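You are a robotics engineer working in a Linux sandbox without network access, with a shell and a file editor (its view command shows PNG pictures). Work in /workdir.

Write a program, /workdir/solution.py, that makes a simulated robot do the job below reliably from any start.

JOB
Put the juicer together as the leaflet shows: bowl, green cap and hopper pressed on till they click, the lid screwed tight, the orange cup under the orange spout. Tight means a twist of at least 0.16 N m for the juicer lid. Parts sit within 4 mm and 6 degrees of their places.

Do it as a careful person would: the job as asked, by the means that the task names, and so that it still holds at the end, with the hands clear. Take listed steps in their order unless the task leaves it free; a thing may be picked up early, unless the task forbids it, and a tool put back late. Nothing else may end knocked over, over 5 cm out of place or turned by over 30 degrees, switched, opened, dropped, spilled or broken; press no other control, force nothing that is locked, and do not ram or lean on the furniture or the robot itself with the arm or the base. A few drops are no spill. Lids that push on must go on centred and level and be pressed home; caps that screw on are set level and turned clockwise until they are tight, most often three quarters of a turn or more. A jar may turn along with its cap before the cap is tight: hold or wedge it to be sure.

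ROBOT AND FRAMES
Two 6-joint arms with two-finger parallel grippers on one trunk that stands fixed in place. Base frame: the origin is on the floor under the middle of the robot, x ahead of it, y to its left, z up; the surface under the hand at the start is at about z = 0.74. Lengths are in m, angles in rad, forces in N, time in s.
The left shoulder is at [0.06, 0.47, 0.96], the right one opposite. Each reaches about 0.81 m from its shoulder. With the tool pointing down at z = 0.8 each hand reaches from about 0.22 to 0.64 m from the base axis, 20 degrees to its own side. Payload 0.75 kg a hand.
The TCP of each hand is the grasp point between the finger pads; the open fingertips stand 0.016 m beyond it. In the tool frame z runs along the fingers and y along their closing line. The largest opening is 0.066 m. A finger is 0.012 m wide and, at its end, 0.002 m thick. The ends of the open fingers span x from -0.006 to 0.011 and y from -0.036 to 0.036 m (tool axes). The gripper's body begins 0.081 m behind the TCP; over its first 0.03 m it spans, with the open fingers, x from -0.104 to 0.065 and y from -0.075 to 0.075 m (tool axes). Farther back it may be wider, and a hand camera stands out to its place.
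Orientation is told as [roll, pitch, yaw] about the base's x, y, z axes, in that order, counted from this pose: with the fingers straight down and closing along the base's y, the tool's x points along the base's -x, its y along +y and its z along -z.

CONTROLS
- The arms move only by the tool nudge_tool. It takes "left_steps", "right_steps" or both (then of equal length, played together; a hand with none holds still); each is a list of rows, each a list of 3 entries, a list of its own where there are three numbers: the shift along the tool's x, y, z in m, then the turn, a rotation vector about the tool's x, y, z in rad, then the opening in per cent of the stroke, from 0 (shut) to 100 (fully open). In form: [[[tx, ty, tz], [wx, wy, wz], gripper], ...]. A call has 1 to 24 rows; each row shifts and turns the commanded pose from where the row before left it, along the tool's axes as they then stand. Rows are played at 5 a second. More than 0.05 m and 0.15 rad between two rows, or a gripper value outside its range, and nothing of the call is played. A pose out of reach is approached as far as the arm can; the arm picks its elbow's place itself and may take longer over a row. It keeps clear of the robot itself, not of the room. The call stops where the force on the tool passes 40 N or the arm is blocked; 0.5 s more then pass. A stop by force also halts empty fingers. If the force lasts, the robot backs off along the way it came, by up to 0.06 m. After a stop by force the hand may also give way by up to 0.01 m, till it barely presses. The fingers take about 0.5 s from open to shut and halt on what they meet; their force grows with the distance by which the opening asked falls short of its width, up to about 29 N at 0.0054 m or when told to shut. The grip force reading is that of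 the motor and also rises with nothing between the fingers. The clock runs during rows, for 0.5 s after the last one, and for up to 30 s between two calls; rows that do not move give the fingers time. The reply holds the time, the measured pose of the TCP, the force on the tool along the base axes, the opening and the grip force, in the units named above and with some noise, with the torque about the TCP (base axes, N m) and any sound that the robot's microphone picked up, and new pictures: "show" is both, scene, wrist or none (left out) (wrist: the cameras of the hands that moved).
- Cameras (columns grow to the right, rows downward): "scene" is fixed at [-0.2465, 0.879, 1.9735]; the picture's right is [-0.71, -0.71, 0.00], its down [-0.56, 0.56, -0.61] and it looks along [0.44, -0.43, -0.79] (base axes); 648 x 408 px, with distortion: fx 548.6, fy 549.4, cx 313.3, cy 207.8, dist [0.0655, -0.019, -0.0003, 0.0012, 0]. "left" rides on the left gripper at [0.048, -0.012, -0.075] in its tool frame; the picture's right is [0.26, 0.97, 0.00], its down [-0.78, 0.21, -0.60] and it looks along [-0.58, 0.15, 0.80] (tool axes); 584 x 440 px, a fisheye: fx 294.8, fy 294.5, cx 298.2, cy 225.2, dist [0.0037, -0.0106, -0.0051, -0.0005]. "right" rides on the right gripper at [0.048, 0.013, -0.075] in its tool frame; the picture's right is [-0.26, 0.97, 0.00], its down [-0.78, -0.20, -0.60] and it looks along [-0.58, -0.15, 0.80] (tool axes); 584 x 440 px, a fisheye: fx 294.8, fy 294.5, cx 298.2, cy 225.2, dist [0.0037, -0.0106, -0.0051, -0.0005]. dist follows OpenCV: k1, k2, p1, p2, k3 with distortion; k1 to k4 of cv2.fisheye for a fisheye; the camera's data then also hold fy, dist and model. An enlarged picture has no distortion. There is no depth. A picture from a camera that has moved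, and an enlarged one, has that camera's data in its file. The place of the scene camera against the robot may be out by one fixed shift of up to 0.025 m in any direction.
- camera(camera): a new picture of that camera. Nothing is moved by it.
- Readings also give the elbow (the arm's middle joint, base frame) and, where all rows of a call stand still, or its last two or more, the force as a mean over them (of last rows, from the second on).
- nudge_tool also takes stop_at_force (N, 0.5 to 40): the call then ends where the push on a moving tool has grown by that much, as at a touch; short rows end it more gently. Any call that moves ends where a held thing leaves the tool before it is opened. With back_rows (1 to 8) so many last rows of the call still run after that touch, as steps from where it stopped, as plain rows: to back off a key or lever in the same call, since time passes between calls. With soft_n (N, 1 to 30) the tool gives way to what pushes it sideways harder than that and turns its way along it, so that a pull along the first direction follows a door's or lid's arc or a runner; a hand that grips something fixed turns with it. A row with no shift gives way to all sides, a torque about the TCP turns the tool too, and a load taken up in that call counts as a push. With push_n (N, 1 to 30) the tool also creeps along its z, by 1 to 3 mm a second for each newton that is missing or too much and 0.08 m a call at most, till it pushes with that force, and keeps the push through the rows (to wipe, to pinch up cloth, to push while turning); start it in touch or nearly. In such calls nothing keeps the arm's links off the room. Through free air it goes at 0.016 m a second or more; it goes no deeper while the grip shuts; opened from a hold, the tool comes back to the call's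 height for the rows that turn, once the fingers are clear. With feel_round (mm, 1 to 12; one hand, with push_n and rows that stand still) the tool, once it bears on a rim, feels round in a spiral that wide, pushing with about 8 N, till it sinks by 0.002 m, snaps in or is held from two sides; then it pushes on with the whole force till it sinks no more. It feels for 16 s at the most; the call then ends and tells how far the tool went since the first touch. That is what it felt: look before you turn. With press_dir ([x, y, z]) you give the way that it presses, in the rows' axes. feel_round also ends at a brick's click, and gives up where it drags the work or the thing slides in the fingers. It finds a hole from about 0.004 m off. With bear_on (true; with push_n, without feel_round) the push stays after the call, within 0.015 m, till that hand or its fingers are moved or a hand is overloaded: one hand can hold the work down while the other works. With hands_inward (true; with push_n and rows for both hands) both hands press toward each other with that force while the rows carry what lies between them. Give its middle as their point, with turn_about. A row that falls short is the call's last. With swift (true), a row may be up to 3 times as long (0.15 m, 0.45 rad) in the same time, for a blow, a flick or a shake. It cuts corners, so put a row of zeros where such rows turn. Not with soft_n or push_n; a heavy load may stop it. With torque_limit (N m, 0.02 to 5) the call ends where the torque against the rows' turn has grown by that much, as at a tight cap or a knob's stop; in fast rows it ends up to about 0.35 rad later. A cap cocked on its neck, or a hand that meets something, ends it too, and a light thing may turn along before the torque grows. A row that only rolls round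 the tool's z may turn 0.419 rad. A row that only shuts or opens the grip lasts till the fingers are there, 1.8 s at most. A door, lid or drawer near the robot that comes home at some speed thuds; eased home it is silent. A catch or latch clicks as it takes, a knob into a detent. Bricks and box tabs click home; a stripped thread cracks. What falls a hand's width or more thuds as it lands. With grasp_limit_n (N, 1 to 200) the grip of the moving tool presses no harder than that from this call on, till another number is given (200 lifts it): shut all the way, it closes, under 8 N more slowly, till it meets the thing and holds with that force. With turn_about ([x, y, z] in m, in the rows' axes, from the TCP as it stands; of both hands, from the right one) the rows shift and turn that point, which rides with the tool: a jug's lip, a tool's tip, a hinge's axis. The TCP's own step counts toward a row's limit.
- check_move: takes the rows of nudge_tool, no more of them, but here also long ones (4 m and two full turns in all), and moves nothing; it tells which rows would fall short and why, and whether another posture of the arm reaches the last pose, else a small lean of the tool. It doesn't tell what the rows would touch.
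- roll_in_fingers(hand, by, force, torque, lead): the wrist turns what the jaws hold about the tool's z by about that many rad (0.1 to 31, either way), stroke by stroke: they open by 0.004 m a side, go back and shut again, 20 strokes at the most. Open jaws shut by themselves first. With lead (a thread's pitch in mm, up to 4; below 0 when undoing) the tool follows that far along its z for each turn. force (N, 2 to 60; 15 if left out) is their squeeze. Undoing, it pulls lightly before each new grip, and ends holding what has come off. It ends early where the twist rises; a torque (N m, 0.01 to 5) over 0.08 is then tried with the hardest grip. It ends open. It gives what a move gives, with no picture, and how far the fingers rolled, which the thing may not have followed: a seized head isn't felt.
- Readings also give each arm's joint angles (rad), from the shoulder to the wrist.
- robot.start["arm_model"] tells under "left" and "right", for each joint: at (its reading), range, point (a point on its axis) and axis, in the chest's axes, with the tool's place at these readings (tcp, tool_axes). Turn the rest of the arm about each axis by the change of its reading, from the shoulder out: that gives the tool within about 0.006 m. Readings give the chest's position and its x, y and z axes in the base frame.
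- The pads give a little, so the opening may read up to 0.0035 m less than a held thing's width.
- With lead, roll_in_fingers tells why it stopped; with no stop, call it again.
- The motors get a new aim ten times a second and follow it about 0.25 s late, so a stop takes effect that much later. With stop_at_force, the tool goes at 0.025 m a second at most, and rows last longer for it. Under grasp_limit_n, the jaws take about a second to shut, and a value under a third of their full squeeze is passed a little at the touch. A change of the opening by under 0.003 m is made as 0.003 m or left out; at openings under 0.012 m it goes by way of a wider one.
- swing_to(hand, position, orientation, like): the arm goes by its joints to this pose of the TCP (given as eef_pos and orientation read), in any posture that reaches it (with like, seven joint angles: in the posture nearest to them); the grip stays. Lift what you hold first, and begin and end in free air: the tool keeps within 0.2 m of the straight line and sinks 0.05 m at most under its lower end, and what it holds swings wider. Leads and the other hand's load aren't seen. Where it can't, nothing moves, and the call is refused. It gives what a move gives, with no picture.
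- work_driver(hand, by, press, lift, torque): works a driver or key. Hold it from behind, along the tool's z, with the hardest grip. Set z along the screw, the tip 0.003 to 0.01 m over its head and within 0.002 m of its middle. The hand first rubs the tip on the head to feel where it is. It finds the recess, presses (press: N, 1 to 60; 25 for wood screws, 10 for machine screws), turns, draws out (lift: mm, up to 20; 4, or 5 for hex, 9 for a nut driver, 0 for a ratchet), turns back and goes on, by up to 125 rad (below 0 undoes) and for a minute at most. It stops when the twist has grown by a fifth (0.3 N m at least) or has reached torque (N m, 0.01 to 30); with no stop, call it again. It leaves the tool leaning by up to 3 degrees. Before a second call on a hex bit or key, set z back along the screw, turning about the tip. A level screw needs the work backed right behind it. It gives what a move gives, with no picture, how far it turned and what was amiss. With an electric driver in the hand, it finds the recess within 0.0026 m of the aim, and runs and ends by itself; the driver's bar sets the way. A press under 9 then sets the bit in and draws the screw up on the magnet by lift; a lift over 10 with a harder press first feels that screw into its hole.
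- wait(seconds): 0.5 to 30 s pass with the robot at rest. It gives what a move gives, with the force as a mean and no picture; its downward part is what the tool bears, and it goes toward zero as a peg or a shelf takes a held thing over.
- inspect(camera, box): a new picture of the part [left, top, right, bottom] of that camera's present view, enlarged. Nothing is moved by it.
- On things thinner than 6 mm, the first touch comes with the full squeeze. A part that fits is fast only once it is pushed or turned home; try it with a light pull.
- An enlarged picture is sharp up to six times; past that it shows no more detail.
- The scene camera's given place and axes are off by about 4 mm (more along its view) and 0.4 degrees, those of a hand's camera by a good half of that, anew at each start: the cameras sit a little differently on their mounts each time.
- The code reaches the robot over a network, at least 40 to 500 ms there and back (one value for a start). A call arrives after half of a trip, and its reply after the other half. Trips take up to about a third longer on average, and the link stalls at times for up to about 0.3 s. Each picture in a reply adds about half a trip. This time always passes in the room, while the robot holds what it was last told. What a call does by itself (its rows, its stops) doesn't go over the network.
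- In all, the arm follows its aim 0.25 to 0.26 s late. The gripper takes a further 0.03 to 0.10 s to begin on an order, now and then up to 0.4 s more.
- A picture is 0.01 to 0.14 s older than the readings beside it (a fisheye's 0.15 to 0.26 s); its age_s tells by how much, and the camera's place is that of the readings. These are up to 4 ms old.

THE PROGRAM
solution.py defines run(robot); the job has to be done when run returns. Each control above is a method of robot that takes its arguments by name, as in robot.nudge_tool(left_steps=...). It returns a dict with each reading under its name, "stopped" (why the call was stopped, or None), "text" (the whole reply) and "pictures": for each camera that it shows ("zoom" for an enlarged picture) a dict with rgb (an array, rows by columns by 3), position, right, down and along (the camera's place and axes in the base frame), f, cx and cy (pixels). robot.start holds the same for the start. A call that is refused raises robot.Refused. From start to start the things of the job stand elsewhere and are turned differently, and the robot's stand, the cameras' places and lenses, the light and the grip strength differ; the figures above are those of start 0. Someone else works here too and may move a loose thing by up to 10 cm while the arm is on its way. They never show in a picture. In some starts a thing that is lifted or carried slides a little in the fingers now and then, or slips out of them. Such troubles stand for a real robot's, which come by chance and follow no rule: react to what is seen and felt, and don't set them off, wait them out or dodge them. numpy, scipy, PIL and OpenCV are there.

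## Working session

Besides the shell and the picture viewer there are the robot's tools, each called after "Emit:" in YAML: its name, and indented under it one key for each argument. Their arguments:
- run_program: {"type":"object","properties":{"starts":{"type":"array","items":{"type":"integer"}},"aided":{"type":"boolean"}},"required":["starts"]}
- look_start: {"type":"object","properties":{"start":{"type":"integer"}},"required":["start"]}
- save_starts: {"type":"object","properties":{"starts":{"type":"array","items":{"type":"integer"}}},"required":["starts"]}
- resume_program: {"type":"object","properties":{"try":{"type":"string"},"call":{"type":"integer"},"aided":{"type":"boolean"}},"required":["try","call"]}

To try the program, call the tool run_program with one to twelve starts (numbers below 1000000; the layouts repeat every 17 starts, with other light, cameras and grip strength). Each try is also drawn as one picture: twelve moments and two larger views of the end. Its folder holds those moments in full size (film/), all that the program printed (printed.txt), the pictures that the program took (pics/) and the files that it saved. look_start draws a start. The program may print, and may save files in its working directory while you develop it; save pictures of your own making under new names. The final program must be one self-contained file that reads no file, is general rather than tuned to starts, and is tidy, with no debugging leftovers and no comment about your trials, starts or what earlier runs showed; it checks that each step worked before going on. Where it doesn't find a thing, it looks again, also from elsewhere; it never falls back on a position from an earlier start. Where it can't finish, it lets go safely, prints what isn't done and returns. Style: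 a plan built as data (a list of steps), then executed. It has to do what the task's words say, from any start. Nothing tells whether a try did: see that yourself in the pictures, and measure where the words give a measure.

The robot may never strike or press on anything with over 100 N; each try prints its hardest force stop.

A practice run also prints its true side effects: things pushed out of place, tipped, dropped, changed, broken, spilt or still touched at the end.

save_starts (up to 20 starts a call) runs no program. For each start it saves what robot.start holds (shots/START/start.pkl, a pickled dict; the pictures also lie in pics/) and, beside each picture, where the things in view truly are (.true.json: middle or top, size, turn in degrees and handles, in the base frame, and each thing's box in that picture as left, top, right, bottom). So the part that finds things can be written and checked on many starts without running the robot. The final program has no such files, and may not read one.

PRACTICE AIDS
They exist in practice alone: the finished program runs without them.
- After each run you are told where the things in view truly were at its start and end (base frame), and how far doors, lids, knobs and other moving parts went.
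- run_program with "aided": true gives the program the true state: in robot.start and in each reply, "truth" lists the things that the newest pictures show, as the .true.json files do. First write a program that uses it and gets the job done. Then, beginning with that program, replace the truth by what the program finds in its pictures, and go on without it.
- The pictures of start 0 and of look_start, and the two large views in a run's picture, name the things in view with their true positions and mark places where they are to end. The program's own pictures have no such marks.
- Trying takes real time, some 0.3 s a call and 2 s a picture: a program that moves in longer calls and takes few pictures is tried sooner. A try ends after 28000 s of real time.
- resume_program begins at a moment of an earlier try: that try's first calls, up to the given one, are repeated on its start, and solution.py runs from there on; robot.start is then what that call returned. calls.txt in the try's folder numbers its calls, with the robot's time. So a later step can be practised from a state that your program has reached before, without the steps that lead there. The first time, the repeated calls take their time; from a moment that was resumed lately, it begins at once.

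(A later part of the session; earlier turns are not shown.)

```bash
cd /workdir/dev; cat plan.py; cat bench.py
```

```text
from bench import *


# --------------------------------------------------------------------- grasps

Grip = namedtuple("Grip", "offset height lean width opening force short", defaults=[0])
Move = namedtuple("Move", "cost arm grip grasp target")
NO_MOVE = Move(np.inf, None, None, None, None)
TILTS = np.radians([0, 12, -12, 24, -24, 36, -36, 48, -48])
SIDE_TILTS = np.radians([side * tilt for tilt in range(24, 181, 12) for side in (1, -1)])
TIP = np.array([0.0037, 0, 0.0155])
DETOUR = 1.5
FALLEN = 0.45

# Where the TCP goes on each part (mm from its axis and over its foot), how its wall leans there (rad),
# how thick it is, how far the fingers open for it (mm), how hard they may squeeze (N),
# and how far short of its seat they have to let it slide in by itself, for lack of room (mm).
GRIPS = {
    "juice cup": Grip(0, 71, 0, 57, 66, 200),
    "pulp cup": Grip(0, 71, 0, 57, 66, 200),
    "bowl": Grip(56.5, 52, 0, 3, 22, 200),
    "cap": Grip(0, 21, 0, 22, 40, 9),
    "wiper": Grip(47.2, 67, 0, 5.8, 20, 200, 9),
    "strainer": Grip(44.5, 80, 0.21, 9, 25, 200, 9),
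    "auger": Grip(0, 91, 0, 20, 36, 200),
    "lid": Grip(0, 86, 0, 46, 66, 200),
    "hopper": Grip(42.9, 33, 0.709, 2.3, 16, 200),
    "pusher": Grip(0, 84, 0, 25, 42, 200),
}

# Grips lower down, for parts that have fallen over.
SPARE_GRIPS = {
    "juice cup": Grip(0, 44, 0, 54, 66, 200),
    "pulp cup": Grip(0, 44, 0, 54, 66, 200),
    "wiper": Grip(49, 13, 0, 9.3, 26, 200),
    "strainer": Grip(0, 26, 0, 55, 66, 200),
    "auger": Grip(0, 52, 0, 55, 66, 200),
    "lid": Grip(60.7, 15, 0, 3.5, 18, 200),
    "hopper": Grip(0, 17, 0, 54, 66, 200),
    "pusher": Grip(0, 40, 0, 35, 52, 200),
}

# Where the fingertips may press a part home (x, y, z on it) and their opening (mm).
PRESSES = {
    "bowl": [(0, 0, 6, 30), (-69, 0, 32.2, 0), (0, 69, 43.2, 0), (69, 0, 26.5, 0)],
    "cap": [(0, 0, 22, 8)],
    "hopper": [(0, 0, 15, 42)],
}


def cost_of(move):
    return move.cost


def grasp_of(grip, side, tilt):
    """A tool pose in the part's frame; the pads' middle stays at the same place for every tilt."""
    T = frame(np.array([0, side * grip.offset, grip.height]) * MM, (-side * grip.lean, 0, 0)) @ DOWN
    return T @ frame(PAD * UP, (0, tilt, 0)) @ frame(-PAD)


def withdrawn(tool, height):
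    """The tool, drawn back along its fingers until their tips are at that height."""
    return backed(tool, (height - apply(tool, (0, 0, 0.016))[2]) / max(-tool[2, 2], 0.5))


def pick_poses(name, source, grasp):
    """The grasp, the near and far places to look from, and the lift."""
    top, tool = apply(source, SKINS[name])[:, 2].max(), source @ grasp
    near = withdrawn(tool, top + 0.014)
    return [tool, near, raised(near, max(0.03, TABLE_Z + 0.1 - top)), raised(tool, 0.04)]


def place_poses(tool, entry):
    """The seat, the place to look from, and the retreat."""
    return [tool, raised(tool, entry + 0.03), withdrawn(tool, apply(tool, (0, 0, 0.016))[2] + 0.04)]


def best_way(arm, ways, things, opening, touched, limit):
    """The cheapest of the ways (lists of tool poses) that the arm can go freely for less than limit: its cost and number."""
    body, strains = hand_skin(opening), []
    for way in ways:
        strain = 2 * (1 + way[0][2, 2]) if way[0][2, 2] < -0.15 else np.inf
        reached = strain < limit and arm.linkage.strain(arm.solve(way[0])) < limit
        strains.append(strain + max(arm.linkage.strain(arm.solve(T)) for T in way) if reached else np.inf)
    best = (np.inf, 0)
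    for k in np.argsort(strains):
        cost = strains[k]
        for T in ways[k]:
            if cost < limit:
                room = arm.clearance(arm.solve(T), things, body)
                cost = max(cost, strains[k] + 2 * max(1 - room / 0.018, 0) ** 2) if room > 0.002 else np.inf
        if cost < limit and gap(apply(ways[k][0], body), touched) > 0.001:
            best, limit = (cost, k), cost
    return best


def plan_place(bench, arm, name, grip, grasp, targets, entry, limit):
    """The best way to put a part, held in that grasp, at one of the poses targets; a round one is turned at will."""
    targets = [target @ turn(a) for target in targets for a in (TURNS if name in ROUND else [0])]
    ways = [place_poses(raised(T, grip.short * MM) @ grasp, entry) for T in targets]
    cost, k = best_way(arm, ways, bench.obstacles(name), grip.opening * MM, [], limit)
    return Move(cost, arm, grip, grasp, targets[k])


def choices(name, source, target, upright):
    """The grips and tilts that may take a part from one pose to another, each after its cost; the cheapest first."""
    slopes = np.array([slope_of(source), slope_of(target)])
    if slopes[0] < FALLEN:
        grips, tilts = [GRIPS[name]], TILTS[:1] if upright else TILTS
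    else:
        grips, tilts = [table[name] for table in (GRIPS, SPARE_GRIPS) if name in table], SIDE_TILTS
    return sorted((1.5 * ((abs(tilt) - slopes) ** 2).sum() + k, grip, tilt) for k, grip in enumerate(grips) for tilt in tilts)


def plan_move(bench, arm, name, source, targets, entry=0.02, upright=False, limit=np.inf):
    """The best way for one arm to take a part to one of the poses targets, from the pose source or else from its hold."""
    if not targets or (source is None and upright and arm.hold[2, 2] > -0.99):
        return NO_MOVE
    if source is None:
        return plan_place(bench, arm, name, arm.manner, inv(arm.hold), targets, entry, limit)
    things, best = bench.obstacles(name), NO_MOVE
    for cost, grip, tilt in choices(name, source, targets[0], upright):
        for side in (1, -1) if grip.offset else (1,):
            for turns in [TURNS] if name in ROUND else TURNS[:, None]:
                if cost < limit:
                    grasps = [turn(a) @ grasp_of(grip, side, tilt) for a in turns]
                    take, k = best_way(arm, [pick_poses(name, source, grasp) for grasp in grasps], things,
                                       grip.opening * MM, [(SHAPES[name], source)], limit - cost)
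                    if take < np.inf:
                        move = plan_place(bench, arm, name, grip, grasps[k], targets, entry, limit - cost - take)
                        best = min(best, move._replace(cost=cost + take + move.cost), key=cost_of)
                        limit = min(limit, best.cost)
    return best


def free_spots(bench, name, arm):
    """A few empty places among the parts that the arm and the left arm reach with ease, each as a list of poses."""
    grid = table_grid((0.26, -0.2), (0.62, 0.8), 0.02)
    grid = grid[(grid[:, :2] @ bench.area[:, :2].T + bench.area[:, 2]).max(1) < 0]
    others = np.vstack([bench.points(other, pose) for other, pose in bench.poses.items() if other != name])
    room = np.minimum(cKDTree(others[:, :2]).query(grid[:, :2])[0], grid[:, 0] - PLATFORM_X)
    room -= np.linalg.norm(SKINS[name][:, :2], axis=1).max()
    reach = np.array([np.linalg.norm(grid[:, :2] - a.linkage.shoulder[:2], axis=1) for a in (arm, bench.left)])
    cost = 3 * np.maximum(1 - room / 0.07, 0) ** 2 + (np.maximum(np.abs(reach - 0.41) - 0.09, 0) ** 2).sum(0) / 0.06 ** 2
    spots = []
    for k in np.argsort(cost):
        if len(spots) < 4 and room[k] > 0.02 and all(np.linalg.norm(grid[k] - spot) > 0.05 for spot in spots):
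            spots.append(grid[k])
    return [[frame(spot, (0, 0, a)) for a in (TURNS[:1] if name in ROUND else TURNS)] for spot in spots]


def sides_at(name, spot, tilt):
    return [spot @ turn(a) @ on_side(name, np.radians(tilt)) for a in TURNS[::3]]


def plan_delivery(bench, step, source, arms):
    """A move to the seat, or else one to a place on the table from which the seat is easier to reach."""
    def to_seat(source, limit):
        return plan_move(bench, bench.left, step.part, source, [bench.poses["base"] @ step.seat], step.entry,
                         step.fastening == "screw", limit)
    best, direct = to_seat(source, np.inf) if bench.left in arms else NO_MOVE, True
    for arm in arms:
        for spot in free_spots(bench, step.part, arm):
            first = plan_move(bench, arm, step.part, source, spot, limit=best.cost - DETOUR)
            if first.cost < np.inf:
                cost = first.cost + DETOUR + to_seat(first.target, best.cost - DETOUR - first.cost).cost
                if cost < best.cost:
                    best, direct = first._replace(cost=cost), False
    return best, direct


def plan_righting(bench, name, source, arms):
    """A move that stands a fallen part up, or else lays it down, or leans it till it will tip, so that that gets easier."""
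    spots = {arm: sum(free_spots(bench, name, arm), []) for arm in arms}
    best = min((plan_move(bench, arm, name, source, spots[arm]) for arm in arms), key=cost_of)
    for tilt in (LYING[name], 100, TOPPLED[name]):
        for arm, spot in [(arm, spot) for arm in arms for spot in spots[arm]]:
            sides = sides_at(name, spot, tilt)
            if best.cost == np.inf and plan_move(bench, arm, name, source, sides).cost < np.inf:
                costs = [plan_move(bench, arm, name, side, [spot], limit=12).cost for side in sides_at(name, spot, LYING[name])]
                best = plan_move(bench, arm, name, source, [side for side, cost in zip(sides, costs) if cost <= min(costs) + 1])
    return best


def plan_route(bench, step, holder):
    """The next move for a step's part, and whether it ends at the seat."""
    name = step.part
    source, arms = (None, [holder]) if holder else (bench.poses[name], [bench.right, bench.left])
    askew = slope_of(holder.hold @ DOWN) > 0.9 or holder.manner != GRIPS[name] if holder else slope_of(source) > FALLEN
    move, direct = (NO_MOVE, False) if askew else plan_delivery(bench, step, source, arms)
    if move.cost == np.inf and (askew or holder) and name in LYING:
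        move, direct = plan_righting(bench, name, source, arms), False
    if move.cost == np.inf:
        if not holder:
            bench.lose(name)
        raise Trouble("no arm can bring the %s to its place" % name)
    return move, direct


def press_poses(tool, top):
    """Just over the touch, a little farther off, and clear of a part whose top is at that height."""
    near = raised(tool, 0.008)
    return [near, backed(near, 0.008), withdrawn(near, max(top + 0.015, tool[2, 3] + 0.015))]


def plan_press(bench, name):
    """The spot at which the fingertips best press on a fitted part, and the tool's pose there on the base."""
    base, pose = bench.poses["base"], bench.poses["base"] @ bench.fitted[name]
    others = placed([(SHAPES[part], seat) for part, seat in bench.fitted.items() if part != name], base)
    top = apply(pose, SKINS[name])[:, 2].max()
    best = (np.inf, None, None)
    for spot in PRESSES[name]:
        x, y, z, opening = np.multiply(spot, MM)
        for tilt in TILTS:
            cost = 4 * tilt ** 2 + 100 * np.hypot(x, y) + 3 * bench.pressed_in_vain.count(spot)
            if cost < best[0]:
                touch = DOWN @ frame(w=(0, tilt, 0)) @ frame(-TIP + (0.004 * np.sign(tilt), 0, 0))
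                tools = [pose @ frame((x, y, z), (0, 0, a)) @ touch for a in TURNS]
                more, k = best_way(bench.left, [press_poses(tool, top) for tool in tools],
                                   others + bench.obstacles("base"), opening, [(SHAPES[name], pose)], best[0] - cost)
                best = min(best, (cost + more, spot, inv(base) @ tools[k]), key=lambda item: item[0])
    if best[0] == np.inf:
        raise Trouble("the %s can't be pressed" % name)
    return best[1:]
from arm import *


# ---------------------------------------------------------------------- bench

PLATFORM_X = 0.2
ROOM = [([box("wood", (0, 1200), (-1200, 1500), (700, 740)),
          box("black", (-300, PLATFORM_X / MM), (-620, 620), (740, 835)),
          Lathe("black", [(0, 835), (65, 835), (65, 2000), (0, 2000)], (-255, 0))]
         + [Lathe("black", [(0, 835), (95, 835), (95, 900), (55, 900), (55, 1000), (0, 1000)], (60, y))
            for y in (-470, 470)], np.eye(4))]
TURNS = np.radians(np.arange(0, 360, 15))
Find = namedtuple("Find", "merit score share pose fit")

# Ways to fold an arm away: its swing toward the other arm (rad), and the TCP's reach and height.
PARKS = [(2.15, 0.33, 0.97), (1.55, 0.24, 1.1), (-1.55, 0.24, 1.1), (-1.0, 0.5, 1.08)]

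# Places at which a hand looks for what the scene camera doesn't show.
LOOKOUTS = [(0.42, 0.25), (0.42, -0.1), (0.42, 0.65), (0.42, -0.35), (0.3, 0.02)]


def stands(pose):
    """Whether a thing stands upright on the table itself."""
    return abs(pose[2, 3] - TABLE_Z) < 0.0003 and pose[2, 2] > 0.99999


def table_doubt(name, pose, shift, yaw):
    """The doubt about a thing that has slid and turned; one that doesn't stand on the table may also lean or be propped up."""
    if stands(pose):
        return doubt(frame(pose[:3, 3]), (shift, shift, 0), (0, 0, 0 if name in ROUND else yaw))
    return doubt(frame(apply(pose, middle_of(name))), (shift, shift, 0.7 * shift), (yaw, yaw, 1.5 * yaw))


def explain(eye, pose, found, *doubts):
    """Where a fit puts a thing, its share of the surprise told from the eye's under the first doubt that allows for it."""
    surprise = difference(eye.camera @ found.pose, pose)
    for own in doubts:
        pull = np.linalg.solve(own + eye.unsure, surprise)
        if pull @ surprise < 25:
            break
    return moved(pose, own @ pull)


class Bench:
    """Where everything is, as far as the cameras have told."""

    def __init__(self, robot):
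        self.link = Link(robot)
        self.left, self.right = self.arms = Arm(self.link, "left"), Arm(self.link, "right")
        self.scene = Scene(self.link, self.arms)
        self.poses = {}
        self.fitted, self.clicked, self.pressed_in_vain = {"base": np.eye(4)}, set(), []
        self.missing, self.fallen, self.glimpsed = list(SHAPES), set(), []
        self.last_seen, self.best_glimpse = {}, {}
        self.anchored, self.area = False, None

    # What stands where.

    def group(self, name):
        """A part, or the base with all that is fitted to it, in its own frame."""
        return [(SHAPES[part], seat) for part, seat in (self.fitted if name == "base" else {name: np.eye(4)}).items()]

    def points(self, name, pose):
        parts = self.fitted if name == "base" else {name: np.eye(4)}
        return np.vstack([apply(pose @ seat, SKINS[part]) for part, seat in parts.items()])

    def things(self, *but):
        return [thing for name, pose in self.poses.items() if name not in but for thing in placed(self.group(name), pose)]

    def obstacles(self, *but):
        return self.things(*but) + ROOM

    def top(self):
        """The height of the juicer so far."""
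        return self.points("base", np.eye(4))[:, 2].max()

    def lose(self, name):
        if name not in self.missing:
            self.missing.append(name)
            self.last_seen.setdefault(name, self.poses[name][:3, 3])
        return Trouble("the %s is not where it was" % name)

    def drop(self, name, pose):
        """Notes that a part has fallen from that pose."""
        self.poses[name] = frame((*pose[:2, 3], TABLE_Z))
        self.fallen.add(name)
        return self.lose(name)

    def confirm(self, name):
        self.missing.remove(name)
        self.best_glimpse.pop(name, None)
        if stands(self.poses[name]):
            self.fallen.discard(name)

    # Moving about.

    def other(self, arm):
        return self.right if arm is self.left else self.left

    def travel(self, arm, goal):
        other = self.other(arm)
        arm.travel(goal, self.obstacles() + other.solids(other.angles), TABLE_Z + self.top() + 0.02)

    def hover(self, arm, x, y, height):
        """Brings the hand, pointing down, to where its camera looks down on that place."""
        way = np.array([x, y]) - arm.linkage.shoulder[:2]
        reach = np.clip(np.linalg.norm(way) - 0.05, 0.22, 0.5)
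        tool = frame((*(arm.linkage.shoulder[:2] + unit(way) * reach), 0.9), (0, 0, np.arctan2(way[1], way[0]))) @ DOWN
        self.park(self.other(arm))
        self.travel(arm, arm.above(arm.solve(tool), height)[-1])

    def park(self, arm, otherwise=False):
        """Folds an arm away, its load upright, where it hides least from the scene camera, or else least of the same."""
        table, shoulder = table_grid((0.22, -0.42), (0.68, 0.8), 0.03), arm.linkage.shoulder
        stance = turn(-arm.angles[0]) @ frame(-arm.pose[:3, 3]) @ arm.pose if arm.load else DOWN
        parks = [arm.linkage.angles(frame((*shoulder[:2], height), (0, 0, -swing * np.sign(shoulder[1])))
                                    @ frame((reach, 0, 0)) @ stance)
                 for swing, reach, height in ([(1.0, 0.38, 1.1), (-1.0, 0.38, 1.1)] if arm.load else PARKS)]
        hidden = np.array([1 - clearness(self.scene.camera[:3, 3], table, arm.solids(q)) for q in parks])
        cost = hidden.mean(1) + 0.02 * np.arange(len(parks))
        goal = parks[np.argmin(cost + otherwise * hidden @ hidden[cost.argmin()])]
        if np.abs(goal - arm.angles).max() > 0.15:
            self.travel(arm, goal)

    # Looking.

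    def match(self, eye, name, pose, own, view=None):
        """Fits a thing, expected at pose with the doubt own, to a picture from the eye."""
        back = inv(eye.camera)
        if view is None:
            points = self.points(name, pose)[::5]
            spread = 0.008 + 2 * np.sqrt(carried(own + eye.unsure, inv(pose))[:2, :2].trace() / 2)
            view = eye.look(np.vstack([points + (x, y, 0) for x in (-spread, spread) for y in (-spread, spread)]))
        blockers = eye.blockers() + placed(self.things(name, *self.missing), back)
        return fit(view, self.group(name), back @ pose, carried(eye.unsure + own, back), blockers), view

    def sight(self, arm, name, shift=0.001, yaw=0.01):
        """Finds a thing with the hand's camera, and from it the hand's true pose; gives the picture."""
        pose = self.poses[name]
        own = table_doubt(name, pose, shift, yaw)
        found, view = self.match(arm, name, pose, own)
        if found.score < (FAIR if name == "base" else GOOD):
            raise self.lose(name)
        self.poses[name] = explain(arm, pose, found, own * (0.0005 / shift) ** 2, own)
        arm.correct(self.poses[name], found)
        return view

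    def sees_juicer(self, arm, tool):
        return arm.share_seen(tool, self.points("base", self.poses["base"])[::7]) > 0.2

    def vantage(self, arm, tool):
        """The joint readings for the tool's pose, moved aside as far as it takes to see the juicer past the load."""
        body, things = arm.body(arm.width), self.obstacles()
        for shift in [frame()] + [turn(a) @ frame((r, 0, 0)) @ turn(-a) for r in (0.04, 0.08, 0.12) for a in TURNS[::2]]:
            q = arm.solve(shift @ tool)
            if self.sees_juicer(arm, shift @ tool) and arm.linkage.strain(q) < np.inf and arm.clearance(q, things, body) > 0.01:
                return q
        return arm.solve(tool)

    def share_shown(self, eye, view, name, pose):
        """How much of a thing at that pose a picture would show."""
        points = apply(inv(eye.camera), self.points(name, pose)[::3])
        hiders = eye.blockers() + placed(self.things(name, *self.missing), inv(eye.camera))
        return np.mean(view.shows(view.project(points)) * clearness(np.zeros(3), points, hiders))

    def review(self, place, *but):
        """Checks with the scene camera that nothing near a place has been moved meanwhile."""
        near = {name: self.points(name, pose) for name, pose in self.poses.items() if name not in but}
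        near = {name: points for name, points in near.items() if np.linalg.norm((points - place)[:, :2], axis=1).min() < 0.18}
        view = self.scene.look(np.vstack([place, *near.values()]))
        for name in near:
            pose = self.poses[name]
            if name != "leaflet" and self.share_shown(self.scene, view, name, pose) > 0.6:
                found, _ = self.match(self.scene, name, pose, table_doubt(name, pose, 0.003, 0.02), view)
                if found.score < FAIR:
                    raise self.lose(name)

    def stances(self, name, fallen):
        """The ways in which a thing may stand on the table, or else lie about after a fall."""
        if fallen:
            tilts = [LYING[name], TOPPLED[name]] if name in ROUND else []
            sides = [turn(a) @ on_side(name, np.radians(tilt)) for tilt in tilts for a in (TURNS[::2] if tilt < 180 else [0])]
            return sides + [raised(stance, 0.006) for stance in self.stances(name, False)]
        if name == "base" and self.anchored:
            return [turn(yaw_of(self.poses[name]) + a) for a in TURNS[:7] - TURNS[3]]
        return [np.eye(4)] if name in ROUND else [turn(a) for a in (TURNS[15:22] if name == "leaflet" else TURNS)]

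    def overlaps(self, name, pose):
        """Whether a thing at that pose would be in one that is known to be there."""
        return gap(self.points(name, pose)[::3], self.things(*self.missing)) < (-0.004 if stands(pose) else -0.015)

    def nearness(self, name, pose):
        """How likely it is that a lost thing has got as far as that pose."""
        away = np.linalg.norm((pose[:3, 3] - self.last_seen.get(name, pose[:3, 3]))[:2])
        return 0.4 + 0.6 * np.exp(-(away / 0.3) ** 4)

    def seek(self, eye, view, maps, name, fallen):
        """Tries the places that suit a thing's colours by its shape in a close view; gives the best find, if any."""
        group, middle = self.group(name), middle_of(name)
        tried, best = [], Find(0, 0, 0, None, None)
        places = likely_places(view, eye.camera, maps, group, self.stances(name, fallen))
        if name in self.poses and fallen != stands(self.poses[name]):
            places.append((0.6, self.poses[name]))
        for hope, pose in sorted(((colour * self.nearness(name, pose), pose) for colour, pose in places), key=lambda p: -p[0]):
            if hope < max(0.2, best.merit / 0.85) or len(tried) == (30 if fallen and eye is not self.scene else 6):
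                break
            near = [other for other in tried if np.linalg.norm(apply(pose - other, middle)) < 0.025]
            if any(np.linalg.norm(rotvec(inv(other) @ pose)) < 0.45 for other in near) or self.overlaps(name, pose):
                continue
            if self.share_shown(eye, view, name, pose) > 0.25:
                tried.append(pose)
                own = table_doubt(name, pose, 0.007, 0.13)
                found, _ = self.match(eye, name, pose, own)
                colour = colour_scores(view, eye.camera, maps, placed(group, eye.camera @ found.pose), np.zeros((1, 3)))[0]
                colour = max(colour, found.score - 0.3)
                share = self.share_shown(eye, view, name, eye.camera @ found.pose)
                merit = colour * found.score * min(share + 0.3, 1) * self.nearness(name, pose)
                if found.score > 0.4 and colour > 0.2 and merit > best.merit:
                    best = Find(merit, found.score, share, explain(eye, pose, found, own), found)
        return best

    def note(self, eye, name, found):
        """Takes a find for true if it is good enough; else a hand has to look at it. Tells which."""
        self.poses[name] = found.pose
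        if eye is self.scene:
            sure = found.score > CLEAR and stands(found.pose) and name not in self.fallen
        else:
            sure = found.score > (GOOD if np.linalg.norm(found.fit.pose[:3, 3]) < 0.36 else 0.75)
        if (sure and found.share > 0.6) or (eye is self.scene and name in ("base", "leaflet")):
            self.confirm(name)
            if eye is not self.scene or (name == "base" and not self.anchored):
                eye.correct(found.pose, found.fit)
            return True
        self.glimpsed.append(name)
        self.best_glimpse[name] = max(found, self.best_glimpse.get(name, found), key=lambda find: find.merit)
        if not stands(found.pose):
            self.fallen.add(name)
        return False

    def scan(self, eye):
        """Looks over the table for what is missing; doubtful finds wait till the clear ones have taken their places."""
        view = eye.look(np.vstack([table_grid(*WORK_AREA, 0.1) + UP * z for z in (0, 0.15)]))
        maps, doubtful = paint_maps(view, eye.camera), {}
        arms = [thing for arm in self.arms
                for thing in (placed(arm.cargo(), arm.pose) if arm is eye else arm.solids(arm.angles))]
        erase(view, eye.camera, maps, arms + [(ROOM[0][0][1:], np.eye(4))] + self.things(*self.missing))
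        for name in [name for name in SHAPES if name in self.missing]:
            found = self.seek(eye, view, maps, name, False)
            if name in self.fallen or (found.score < 0.65 and name in LYING and self.area is not None):
                found = max(found, self.seek(eye, view, maps, name, True), key=lambda find: find.merit + 0.03 * (find is found))
            if found.score < CLEAR and name != "base":
                doubtful[name] = found
            elif found.merit and self.note(eye, name, found):
                erase(view, eye.camera, maps, placed(self.group(name), found.pose))
        for name, found in sorted(doubtful.items(), key=lambda item: -item[1].merit):
            if found.merit and not self.overlaps(name, found.pose):
                self.note(eye, name, found)

    def look_out(self, x, y, height):
        """Scans from over a place with the nearer hand, once a known thing has told where that hand truly is."""
        arm = self.left if y > 0.03 else self.right
        arm.opening = arm.opening if arm.load else STROKE
        self.hover(arm, x, y, height)
        seen = {name: arm.share_seen(arm.pose, self.points(name, pose)[::3]) / np.linalg.norm((pose - arm.pose)[:3, 3])
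                for name, pose in self.poses.items() if name not in self.missing + ["leaflet", "cap"]}
        if max(seen.values(), default=0) > 1:
            with suppress(Trouble):
                self.sight(arm, max(seen, key=seen.get), 0.004, 0.02)
        self.scan(arm)

    def look_closer(self):
        """Has a hand look at what was only glimpsed, and from lower down if that leaves it in doubt."""
        for height in (0.98, 0.92):
            names, self.glimpsed = dict.fromkeys(self.glimpsed), []
            for name in names:
                if name in self.missing and name != "leaflet":
                    self.look_out(*apply(self.poses[name], middle_of(name))[:2], height)

    def survey(self):
        """Finds all that is missing: with the scene camera, past the arms either way, and with the hands' cameras.

        What stays in doubt is taken to be where it was best seen; the hand looks again before it grasps.
        """
        def wanted():
            return [name for name in self.missing if name != "leaflet"]
        lost = [name for name in self.missing if name in self.poses]
        for otherwise in (False, True):
            if self.missing:
                self.park(self.left, otherwise)
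                self.park(self.right, otherwise)
                self.scan(self.scene)
            if "base" not in self.missing and not self.anchored:
                self.anchor()
                self.scan(self.scene)
            self.glimpsed += [name for name in lost if otherwise != (name in self.fallen)]
            self.look_closer()
        for x, y in LOOKOUTS:
            if wanted():
                self.look_out(x, y, 1.08)
                self.look_closer()
        for name in set(wanted()) & set(self.best_glimpse):
            self.poses[name] = self.best_glimpse[name].pose
            self.confirm(name)
        self.missing = wanted()
        if self.missing:
            raise Trouble("not found: " + ", ".join(self.missing))
        if self.area is None:
            self.area = ConvexHull([pose[:2, 3] for name, pose in self.poses.items() if name != "leaflet"]).equations

    def anchor(self):
        """Ties the scene camera to the left hand's view of the base, and settles which end of the base is which."""
        arm, before = self.left, self.poses["base"]
        arm.opening = 0.05
        self.hover(arm, *before[:2, 3], 1.02)
        arm.calibrate()
        own = table_doubt("base", before, 0.025, 0.04)
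        rough, view = self.match(arm, "base", before, own)
        fits = {a: fit(view, self.group("base"), rough.pose @ turn(a), doubt(rough.pose, 0.004, 0.03), arm.blockers())
                for a in (0, np.pi)}
        a = max(fits, key=lambda a: fits[a].score)
        if fits[a].score < FAIR:
            raise self.lose("base")
        before = before @ turn(a)
        after = explain(arm, before, fits[a], own)
        arm.correct(after, fits[a])
        self.poses["base"] = before
        self.review(before[:3, 3])
        error = frame(after[:3, 3] - before[:3, 3])
        self.scene.camera = error @ self.scene.camera
        self.poses = {name: error @ pose for name, pose in self.poses.items()}
        self.anchored = True
```

```bash
cd /workdir/dev; cat arm.py; cat kin.py; cat parts.py
```

```text
from kin import *


# ----------------------------------------------------------------------- arms

STROKE = 0.066
PAD = np.array([0.002, 0, 0.011])
FINEST = 0.00025
FINGERS = {side: finger(side) for side in (-1, 1)}
FINGER_SKINS = {side: np.vstack([skin(solids, 0.009), solids[0].corners]) for side, solids in FINGERS.items()}
HAND = [box("black", (-20, 20), (-77, 77), (-101, -75)), box("black", (-105, -20), (-25, 25), (-140, -92)),
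        box("black", (20, 70), (-32, 32), (-100, -72))]
HAND_SKIN = np.vstack([np.vstack([solid.surface(0.016), solid.corners]) for solid in HAND])
WRIST = [Lathe("black", [(0, -240), (55, -240), (55, -100), (0, -100)])]
LIMB = [Lathe("black", [(0, -45), (60, -45), (60, 350), (0, 350)])]

# How far each joint's command has to lead before the joint follows (rad), and the arm's stiffness (N/m).
FRICTION = np.array([0.002, 0.015, 0.007, 0.0022, 0.0035, 0.0026])
STIFFNESS = 2200


class Trouble(Exception):
    """A step did not go as it should."""


class Link:
    """The robot's calls; it keeps count of the catches that were heard to take and to let go."""

    def __init__(self, robot):
        self.robot, self.start = robot, robot.start
        self.snaps = self.pops = 0

    def call(self, control, **arguments):
        try:
            reply = getattr(self.robot, control)(**arguments)
        except self.robot.Refused as refusal:
            raise Trouble("%s was refused: %s" % (control, refusal))
        heard = str(reply.get("heard"))
        self.snaps += heard.count("snap")
        self.pops += heard.count("pop")
        return reply


def hand_skin(opening):
    return np.vstack([HAND_SKIN] + [points + (0, side * opening / 2, 0) for side, points in FINGER_SKINS.items()])


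def between(a, b, step, swing):
    """Poses along the straight way from a (left out) to b."""
    w = rotvec(inv(a) @ b)
    n = max(1, int(np.ceil(max(np.linalg.norm(b[:3, 3] - a[:3, 3]) / step, np.linalg.norm(w) / swing))))
    return [frame((b[:3, 3] - a[:3, 3]) * s) @ a @ frame(w=w * s) for s in np.arange(1, n + 1) / n]


def raised(T, height):
    return frame(UP * height) @ T


def backed(T, distance):
    return T @ frame((0, 0, -distance))


def enlarge(link, camera, points, least):
    """An enlarged picture of the points, which are given in the camera's frame."""
    lens = link.start["pictures"][camera]
    size = np.array(lens["rgb"].shape[1::-1])
    angle = np.arctan2(np.hypot(points[:, 0], points[:, 1]), points[:, 2])
    if lens["model"] == "fisheye":
        radius, low, high = angle, size / 2 - 215, size / 2 + 215
    else:
        slope = np.tan(np.minimum(angle, 0.9))
        radius, low, high = slope * (1 + lens["dist"][0] * slope ** 2), np.zeros(2), size
    pixels = unit(points[:, :2]) * radius[:, None] * lens["f"] + (lens["cx"], lens["cy"])
    middle, half = (pixels.max(0) + pixels.min(0)) / 2, np.maximum(np.ptp(pixels, axis=0), least) / 2
    corners = np.r_[np.clip(middle - half, low, high - least), np.clip(middle + half, low + least, high)]
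    picture = link.call("inspect", camera=camera, box=corners.astype(int).tolist())["pictures"]["zoom"]
    return View(picture, min(1, np.linalg.norm(points.mean(0)) / picture["f"] / FINEST))


class Scene:
    """The fixed camera."""

    def __init__(self, link, arms):
        self.link, self.arms = link, arms
        self.camera = camera_pose(link.start["pictures"]["scene"])
        self.slack = 0.015

    @property
    def unsure(self):
        return doubt(self.camera, (0.001, 0.001, self.slack), 0.002)

    def correct(self, pose, found):
        self.camera, self.slack = pose @ inv(found.pose), 0.003

    def look(self, points):
        return enlarge(self.link, "scene", apply(inv(self.camera), points), 70)

    def blockers(self):
        """The arms and their loads, in the camera's frame."""
        return placed([thing for arm in self.arms for thing in arm.solids(arm.angles)], inv(self.camera))


class Arm:
    """One arm: where its tool truly is, what its camera sees, and moves that allow for its soft joints."""

    def __init__(self, link, hand):
        self.link, self.hand, self.reply = link, hand, link.start
        self.linkage = Linkage(link.start, hand)
        self.mount = inv(read_pose(link.start, hand)) @ camera_pose(link.start["pictures"][hand])
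        self.calibrated = False
        self.opening = STROKE
        self.lead, self.heading = np.zeros(6), np.zeros(6)
        self.shift, self.skew = np.zeros(3), np.eye(3)
        self.fixed_at, self.residue = self.angles, doubt(frame((0, 0, 0.07)), 0.005, 0.055)
        self.load, self.hold, self.manner = None, None, None

    # Where the tool is.

    @property
    def angles(self):
        mirror = -1 if self.hand == "left" else 1
        read = np.delete(self.reply[self.hand + "_joint angles"], 2) * [mirror, 1, 1, mirror, 1, mirror]
        exact = self.linkage.angles(read_pose(self.reply, self.hand))
        return exact if np.abs(exact - read).max() < 0.02 else read

    @property
    def pose(self):
        return self.true(read_pose(self.reply, self.hand))

    @property
    def camera(self):
        return self.pose @ self.mount

    @property
    def width(self):
        return self.reply[self.hand + "_gripper_width"]

    @property
    def unsure(self):
        """The doubt about the tool's pose: what the last picture left open, and more for the way since then."""
        way = min(np.linalg.norm(self.angles - self.fixed_at), 1.3)
        return carried(self.residue, self.camera) + doubt(backed(self.pose, 0.03), 0.0015 + 0.003 * way, 0.006 + 0.018 * way)

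    def waist(self, read):
        x, y, _ = backed(read, self.linkage.hand)[:3, 3] - self.linkage.shoulder
        return turn(np.arctan2(y, x))[:3, :3]

    def true(self, read):
        """The tool's pose for a pose that is read; the error of the readings swings round with the waist."""
        R = self.waist(read)
        T = frame(R @ self.shift) @ read
        T[:3, :3] = R @ self.skew @ R.T @ T[:3, :3]
        return T

    def solve(self, T):
        """The joint readings at which the tool truly has the pose T."""
        read = T
        for _ in range(3):
            R = self.waist(read)
            read = frame(-R @ self.shift) @ T
            read[:3, :3] = R @ self.skew.T @ R.T @ T[:3, :3]
        return self.linkage.angles(read)

    def correct(self, pose, found):
        """Learns the error of the readings from the fit found for a thing that has that pose."""
        T, read = pose @ inv(self.mount @ found.pose), read_pose(self.reply, self.hand)
        R = self.waist(read)
        self.shift, self.skew = R.T @ (T[:3, 3] - read[:3, 3]), R.T @ T[:3, :3] @ read[:3, :3].T @ R
        self.fixed_at, self.residue = self.angles, 0.6 * found.cov

    # What its camera sees.

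    def look(self, points):
        return enlarge(self.link, self.hand, apply(inv(self.camera), points), 100)

    def fingers(self):
        return [(solids, frame((0, side * self.width / 2, 0))) for side, solids in FINGERS.items()]

    def cargo(self):
        """The fingers and their load, in the tool's frame."""
        return self.fingers() + ([(SHAPES[self.load], self.hold)] if self.load else [])

    def blockers(self):
        return placed(self.cargo(), inv(self.mount))

    def share_seen(self, tool, points):
        """How many of the points the camera would see past the fingers and their load, were the tool there."""
        points = apply(inv(tool @ self.mount), points)
        return np.mean((unit(points)[:, 2] > 0.72) * clearness(np.zeros(3), points, self.blockers()))

    def calibrate(self):
        """Finds the camera's true place on the hand from where it sees the empty fingertips."""
        tips = [(solids[:1], pose) for solids, pose in self.fingers()]
        view = self.look(apply(self.pose, [(x, side * (self.width / 2 + 0.014), z) for side in (-1, 1)
                                           for x, z in ((0.016, 0.02), (-0.012, -0.008))]))
        found = fit(view, tips, inv(self.mount), doubt(np.eye(4), 0.0025, 0.002))
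        if found.score > 0.4:
            self.mount, self.calibrated = inv(found.pose), True

    def check_hold(self):
        """Finds how the load lies in the fingers, where it may have slid or swung; tells whether it was seen there."""
        eye, best = inv(self.mount), None
        holds = [frame(PAD, (0, 0.35 * k, 0)) @ frame(-PAD) @ self.hold for k in (0, 0, 1, -1, 2, -2, 3, -3, 4, -4)]
        for count, hold in enumerate(holds):
            if count < 2:
                points = np.vstack([apply(T, SKINS[self.load]) for T in (holds if count else [hold])])
                view = self.look(apply(self.pose, np.vstack([points + (x, x, 0) for x in (-0.008, 0.008)])))
            shift, tilt = ((0.005, 0.002, 0.005), (0.1, 0.15, 0.1)) if count else (0.002, 0.05)
            found = fit(view, [(SHAPES[self.load], np.eye(4))], eye @ hold, doubt(eye @ frame(PAD), shift, tilt),
                        placed(self.fingers(), eye))
            if best is None or found.score > best.score + 0.06:
                best = found
            if best.score > 0.68 - 0.05 * count:
                break
        if best.score >= FAIR:
            self.hold = self.mount @ best.pose
        return best.score >= FAIR

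    # How it moves.

    def body(self, opening):
        """Points on the hand and on its load, in the tool's frame."""
        return np.vstack([hand_skin(opening)] + ([apply(self.hold, SKINS[self.load])] if self.load else []))

    def solids(self, q):
        """The whole arm at the joint readings q, as things."""
        upper, fore, tool = self.linkage.links(q)
        return [(LIMB, upper), (LIMB, fore), (WRIST + HAND, tool)] + placed(self.cargo(), self.true(tool))

    def clearance(self, q, things, body):
        """The least distance from the arm at q, with the points body on its tool, to the things."""
        _, fore, tool = self.linkage.links(q)
        spine = np.vstack([np.linspace(fore[:3, 3], fore[:3, 3] + self.linkage.fore * fore[:3, 2], 7),
                           apply(tool, (0, 0, -0.15))])
        return min(gap(apply(self.true(tool), body), things), gap(spine, things, 0.09) - 0.05)

    def row(self, step=np.eye(4)):
        return [step[:3, 3].tolist(), rotvec(step).tolist(), round(100 * self.opening / STROKE, 1)]

    def nudge(self, rows, **options):
        """Plays the rows; tells why they were stopped, if they were."""
        self.reply = self.link.call("nudge_tool", **{self.hand + "_steps": rows}, **options)
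        return self.reply["stopped"]

    def run(self, rows, **options):
        """Plays any number of rows that have to be played to their end."""
        for chunk in np.array_split(np.arange(len(rows)), -(-len(rows) // 24)):
            if self.nudge([rows[k] for k in chunk], **options):
                self.lead, self.heading = np.zeros(6), np.zeros(6)
                raise Trouble("the %s arm was %s" % (self.hand, self.reply["stopped"].split(";")[0]))

    def play(self, path, step, **options):
        """Runs through a list of joint readings, each command leading by the joint's friction."""
        start = at = self.angles
        aim, heading = start + self.lead, self.heading
        last, rows = self.linkage.pose(aim), []
        for q in path:
            moves = np.abs(q - at) > 0.0009
            heading = np.where(moves, np.sign(q - at), heading)
            aim, at = np.where(moves, q + heading * FRICTION, aim), np.where(moves, q, at)
            for T in between(last, self.linkage.pose(aim), step, 0.145):
                rows.append(self.row(inv(last) @ T))
                last = T
        rows.append(self.row())
        self.run(rows, **options)
        now = self.angles
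        went = (np.abs(now - start) > 0.002) & (np.abs(aim - now) > 0.3 * FRICTION) | (np.abs(at - start) > 0.1)
        self.lead = np.where(went, heading * FRICTION, np.clip(aim - now, -2 * FRICTION, 2 * FRICTION))
        self.heading = heading

    def straight(self, a, b, step):
        return [self.solve(T) for T in between(a, b, step, 0.1)]

    def line(self, T, step=0.02, **options):
        self.play(self.straight(self.pose, T, step), 1.5 * step, **options)

    def settle(self, T, within=0.0007):
        """Moves the tool to T and corrects what friction leaves over."""
        for _ in range(4):
            self.line(T)
            if np.linalg.norm((self.pose[:3, 3] - T[:3, 3]) * (1, 1, 0.3)) < within:
                break

    def descend(self, T):
        """Comes down to T in short steps, in which the joints keep their heading and so steer truly."""
        start = self.angles
        for _ in range(int((self.pose[2, 3] - T[2, 3]) / 0.004) + 3):
            height = self.pose[2, 3] - T[2, 3]
            if height < 0.0015:
                break
            self.run([self.row(inv(self.pose) @ between(self.pose, raised(T, max(height - 0.004, 0)), 0.02, 0.1)[0])])
        self.heading = np.sign(self.angles - start)
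        self.lead = self.heading * FRICTION

    def sweep(self, a, b):
        """Joint readings at even steps along the straight joint move from a (left out) to b."""
        poses = [self.linkage.pose(q) for q in np.linspace(a, b, 7)]
        steps = [inv(P) @ Q for P, Q in zip(poses, poses[1:])]
        n = int(6 * max(max(np.linalg.norm(S[:3, 3]) / 0.04, np.linalg.norm(rotvec(S)) / 0.13) for S in steps)) + 1
        return list(np.linspace(a, b, n + 1)[1:])

    def above(self, q, height):
        """Joint readings on the way up from q until the tool is at that height, drawn in as far as reach demands."""
        T, path = self.linkage.pose(q), [q]
        inward = -0.01 * np.array([np.cos(q[0]), np.sin(q[0]), 0])
        while T[2, 3] < height - 0.003:
            T = raised(T, min(height - T[2, 3], 0.035))
            for _ in range(8):
                higher = self.linkage.angles(T)
                if self.linkage.strain(np.r_[higher[:5], 0]) < np.inf and np.abs(higher - path[-1]).max() < 1:
                    break
                T = frame(inward) @ T
            else:
                break
            path.append(higher)
        return path

    def travel(self, goal, things, floor):
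        """Goes to the joint readings goal: up, across with hand and load over the height floor, and down."""
        here, body = self.angles, self.body(max(self.opening, self.width))
        ends = [self.linkage.pose(q) for q in (here, goal)]
        wanted = 0.8 * min(self.clearance(q, things, body) for q in (here, goal)) - 0.001
        hang = max(T[2, 3] - apply(T, body)[:, 2].min() for T in ends)
        heights = [0] * int(np.linalg.norm(ends[0][:2, 3] - ends[1][:2, 3]) < 0.05)
        ways = []
        for height in heights + list(floor + hang + np.arange(0, 0.3, 0.04)):
            up, down = self.above(here, height), self.above(goal, height)
            path = up[1:] + self.sweep(up[-1], down[-1]) + down[-2::-1]
            ways.append((min(self.clearance(q, things, body) for q in path), path))
            if ways[-1][0] >= wanted:
                break
        room, path = max(ways, key=lambda way: way[0])
        if room < min(wanted, 0.006):
            raise Trouble("there is no free way for the %s arm" % self.hand)
        self.play(path, 0.049)

    def push(self, force, rows, **options):
        """Creeps straight down until the tool presses with that force."""
        stopped = self.nudge([self.row()] * rows, push_n=force, press_dir=(-self.pose[2, :3]).tolist(), **options)
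        self.take_up_strain()
        return stopped

    def take_up_strain(self):
        """Notes that the command lies beyond the tool by as much as the tool presses down."""
        depth = max(self.reply[self.hand + "_wrist_force"][2] - 3, 0) / STIFFNESS
        self.lead = self.heading * FRICTION + self.solve(raised(self.pose, -depth)) - self.solve(self.pose)

    def grip(self, opening, **options):
        self.opening = opening
        self.nudge([self.row()] * 2, **options)
from find import *


# ---------------------------------------------------------------- kinematics

DOWN = frame(w=(0, np.pi, 0))


def read_pose(reply, hand):
    T = frame(reply[hand + "_eef_pos"])
    T[:3, :3] = Rotation.from_euler("xyz", reply[hand + "_orientation"]).as_matrix()
    return T @ DOWN


class Linkage:
    """Waist, shoulder, elbow and a three-axis wrist; angles are counted alike on both arms."""

    def __init__(self, start, hand):
        model = start["arm_model"][hand]
        point, at = np.array(model["point"]), model["at"]
        self.shoulder = start["chest position"] + point[1]
        self.upper = np.linalg.norm(point[3] - point[1])
        self.fore = np.linalg.norm(point[5] - point[3])
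        self.hand = np.linalg.norm(model["tcp"] - point[5])
        elbow, outward = point[3] - point[1], unit((point[5] - point[1])[:2])
        self.crank = np.arctan2(elbow[:2] @ outward, elbow[2]) - at[1]
        self.limits = np.delete(model["range"], 2, 0)

    def links(self, q):
        """The poses of the upper arm, the forearm and the tool, each with its z along its length."""
        upper = frame(self.shoulder, (0, 0, q[0])) @ frame(w=(0, q[1] + self.crank, 0))
        fore = upper @ frame((0, 0, self.upper), (0, q[2] - self.crank, 0))
        wrist = fore @ frame((0, 0, self.fore), (0, 0, q[3])) @ frame(w=(0, q[4], 0))
        return upper, fore, wrist @ frame((0, 0, self.hand), (0, 0, q[5]))

    def pose(self, q):
        return self.links(q)[2]

    def angles(self, T):
        """The joint angles for a tool pose; the arm is stretched toward one that is out of reach."""
        x, y, z = T[:3, 3] - self.hand * T[:3, 2] - self.shoulder
        span = np.clip(np.sqrt(x * x + y * y + z * z), 0.05, self.upper + self.fore - 1e-4)
        line = np.arctan2(np.hypot(x, y), z)
        up, fore = (np.arccos((a * a + span * span - b * b) / (2 * a * span))
                    for a, b in ((self.upper, self.fore), (self.fore, self.upper)))
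        waist, shoulder = np.arctan2(y, x), line - up - self.crank
        R = (turn(waist) @ frame(w=(0, line + fore, 0)))[:3, :3].T @ T[:3, :3]
        return np.array([waist, shoulder, line + fore - shoulder, np.arctan2(R[1, 2], R[0, 2]),
                         np.arccos(np.clip(R[2, 2], -1, 1)), np.arctan2(R[2, 1], -R[2, 0])])

    def strain(self, q):
        """Near zero in an easy posture, infinite in one too close to the end of the arm's reach."""
        room = np.r_[np.minimum(q - self.limits[:, 0], self.limits[:, 1] - q).min() - 0.08,
                     q[2] - self.crank - 0.38, q[4] - 0.3]
        if room.min() <= 0:
            return np.inf
        return (np.maximum(1 - room / 0.35, 0) ** 2).sum() + 0.03 * q[5] ** 2 + 0.1 * q[3] ** 2
from geo import *


# --------------------------------------------------------------------- parts
# Each part stands on z = 0 with its axis through the origin.

def cup(paint):
    return [Lathe(paint, [(0, 0), (26.5, 0), (30, 78), (27.4, 78), (24, 3), (0, 3)], soft=(4,), glossy=paint == "black")]


def cup_ring(x):
    return Lathe("steel", [(33.2, 11.5), (33.2, 18), (30.3, 18), (28.8, 15.5), (28.8, 11.5)], (x, 0), soft=(0, 4))


def prong(side):
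    return Hull("black", [(side * x, y, z) for y in (64.8, 72.6)
                          for x, z in ((5.2, 93), (11.9, 93), (5.2, 119), (11.9, 124.6), (8.9, 124.6))])


# In the order in which they are sought: the least mistakable first.
SHAPES = {
    "base": [plate("black", 157.6, 75.8, (59, 36.5), 11.5),
             Lathe("red", [(74.1, 11.5), (75.8, 86), (74, 95.2), (0, 95.2)], soft=(1,)),
             Lathe("black", [(64, 95.2), (64, 105), (61, 105), (59, 102.7), (59, 95.2)]),
             Lathe("steel", [(6.8, 95.2), (6.8, 122.8), (4.9, 125.3), (0, 125.3)], soft=(0,)),
             cup_ring(118.1), cup_ring(-118.1), prong(1), prong(-1)],
    "bowl": [Lathe("glass", [(9.3, 0), (57, 0), (58, 60), (55, 60), (55, 5.3), (8, 5.3)]),
             box("orange", (56.5, 113.4), (-10.2, 10.2), (13.2, 26.5)),
             Lathe("black", [(5.6, 26.5), (5.6, 35.5), (0, 35.5)], (92, 0)),
             box("black", (-107.5, -56.3), (-15.5, 15.5), (14, 32.2)),
             box("black", (-3.7, 3.7), (57.4, 81.2), (13.7, 43.2))],
    "lid": [ring("black", 59, 62.5, 0, 10),
            Lathe("glass", [(56, 10), (56, 43), (23, 56), (23, 105), (20, 105), (20, 56)], soft=(0,))],
    "wiper": [ring("white", 44.3, 53.6, 0, 6.8), ring("white", 44.3, 50.1, 56, 70)],
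    "strainer": [Lathe("black", [(0, 0), (25, 0), (25, 3), (0, 3)]),
                 Lathe("mesh", [(25, 3), (38.6, 72), (38, 72), (24.4, 3)], soft=(0, 1, 2, 3)),
                 Lathe("black", [(38.6, 72), (49.1, 72), (49.1, 85), (41, 85), (38.6, 72)], soft=(4,))],
    "hopper": [Lathe("red", [(24.5, 0), (27.3, 0), (27.3, 13), (47, 36), (44, 36), (26, 15), (19.5, 15),
                             (19.5, 12), (24.5, 12), (24.5, 0)], soft=(8, 9))],
    "juice cup": cup("orange"),
    "auger": [Lathe("brown", [(0, 0), (17, 0), (24.5, 22), (28.5, 44), (27.4, 56.5), (10, 69.3), (10, 91.7), (8, 94), (0, 94)],
                    soft=(2, 3))],
    "cap": [Lathe("green", [(0, 10), (6, 10), (6, 0), (10.9, 0), (10.9, 20), (8.9, 22), (0, 22)], soft=(1,))],
    "pusher": [Lathe("grey", [(0, 0), (14, 0), (18, 3.5), (18, 45), (24, 45), (24, 49), (11, 49),
                              (13, 88), (10, 92), (0, 92)])],
    "pulp cup": cup("black"),
    "leaflet": [Hull("print", [(x, y + d, z) for x in (-210, 210) for y, z in ((-97, 4), (54, 264)) for d in (0, 2)])],
}
ROUND = set(SHAPES) - {"base", "bowl", "leaflet"}
SKINS = {name: skin(solids, 0.011) for name, solids in SHAPES.items()}

# The tilts (degrees) at which the round parts lie on their sides, and those at which they lie head down.
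LYING = {"juice cup": 87, "pulp cup": 87, "cap": 90, "wiper": 93, "strainer": 72, "auger": 81, "lid": 115, "hopper": 61,
         "pusher": 82}
TOPPLED = {"juice cup": 180, "pulp cup": 180, "cap": 180, "wiper": 180, "strainer": 180, "auger": 116, "lid": 180,
           "hopper": 180, "pusher": 106}


def middle_of(name):
    return UP * (SKINS[name][:, 2].max() + SKINS[name][:, 2].min()) / 2


def on_side(name, tilt):
    """The pose of a round part that lies at that tilt on z = 0, with its middle over the origin."""
    r, z = np.vstack([solid.profile for solid in SHAPES[name]]).T
    foot = (-middle_of(name)[2] * np.sin(tilt), 0, (r * np.sin(tilt) - z * np.cos(tilt)).max())
    return frame(foot, (0, tilt, 0))
```

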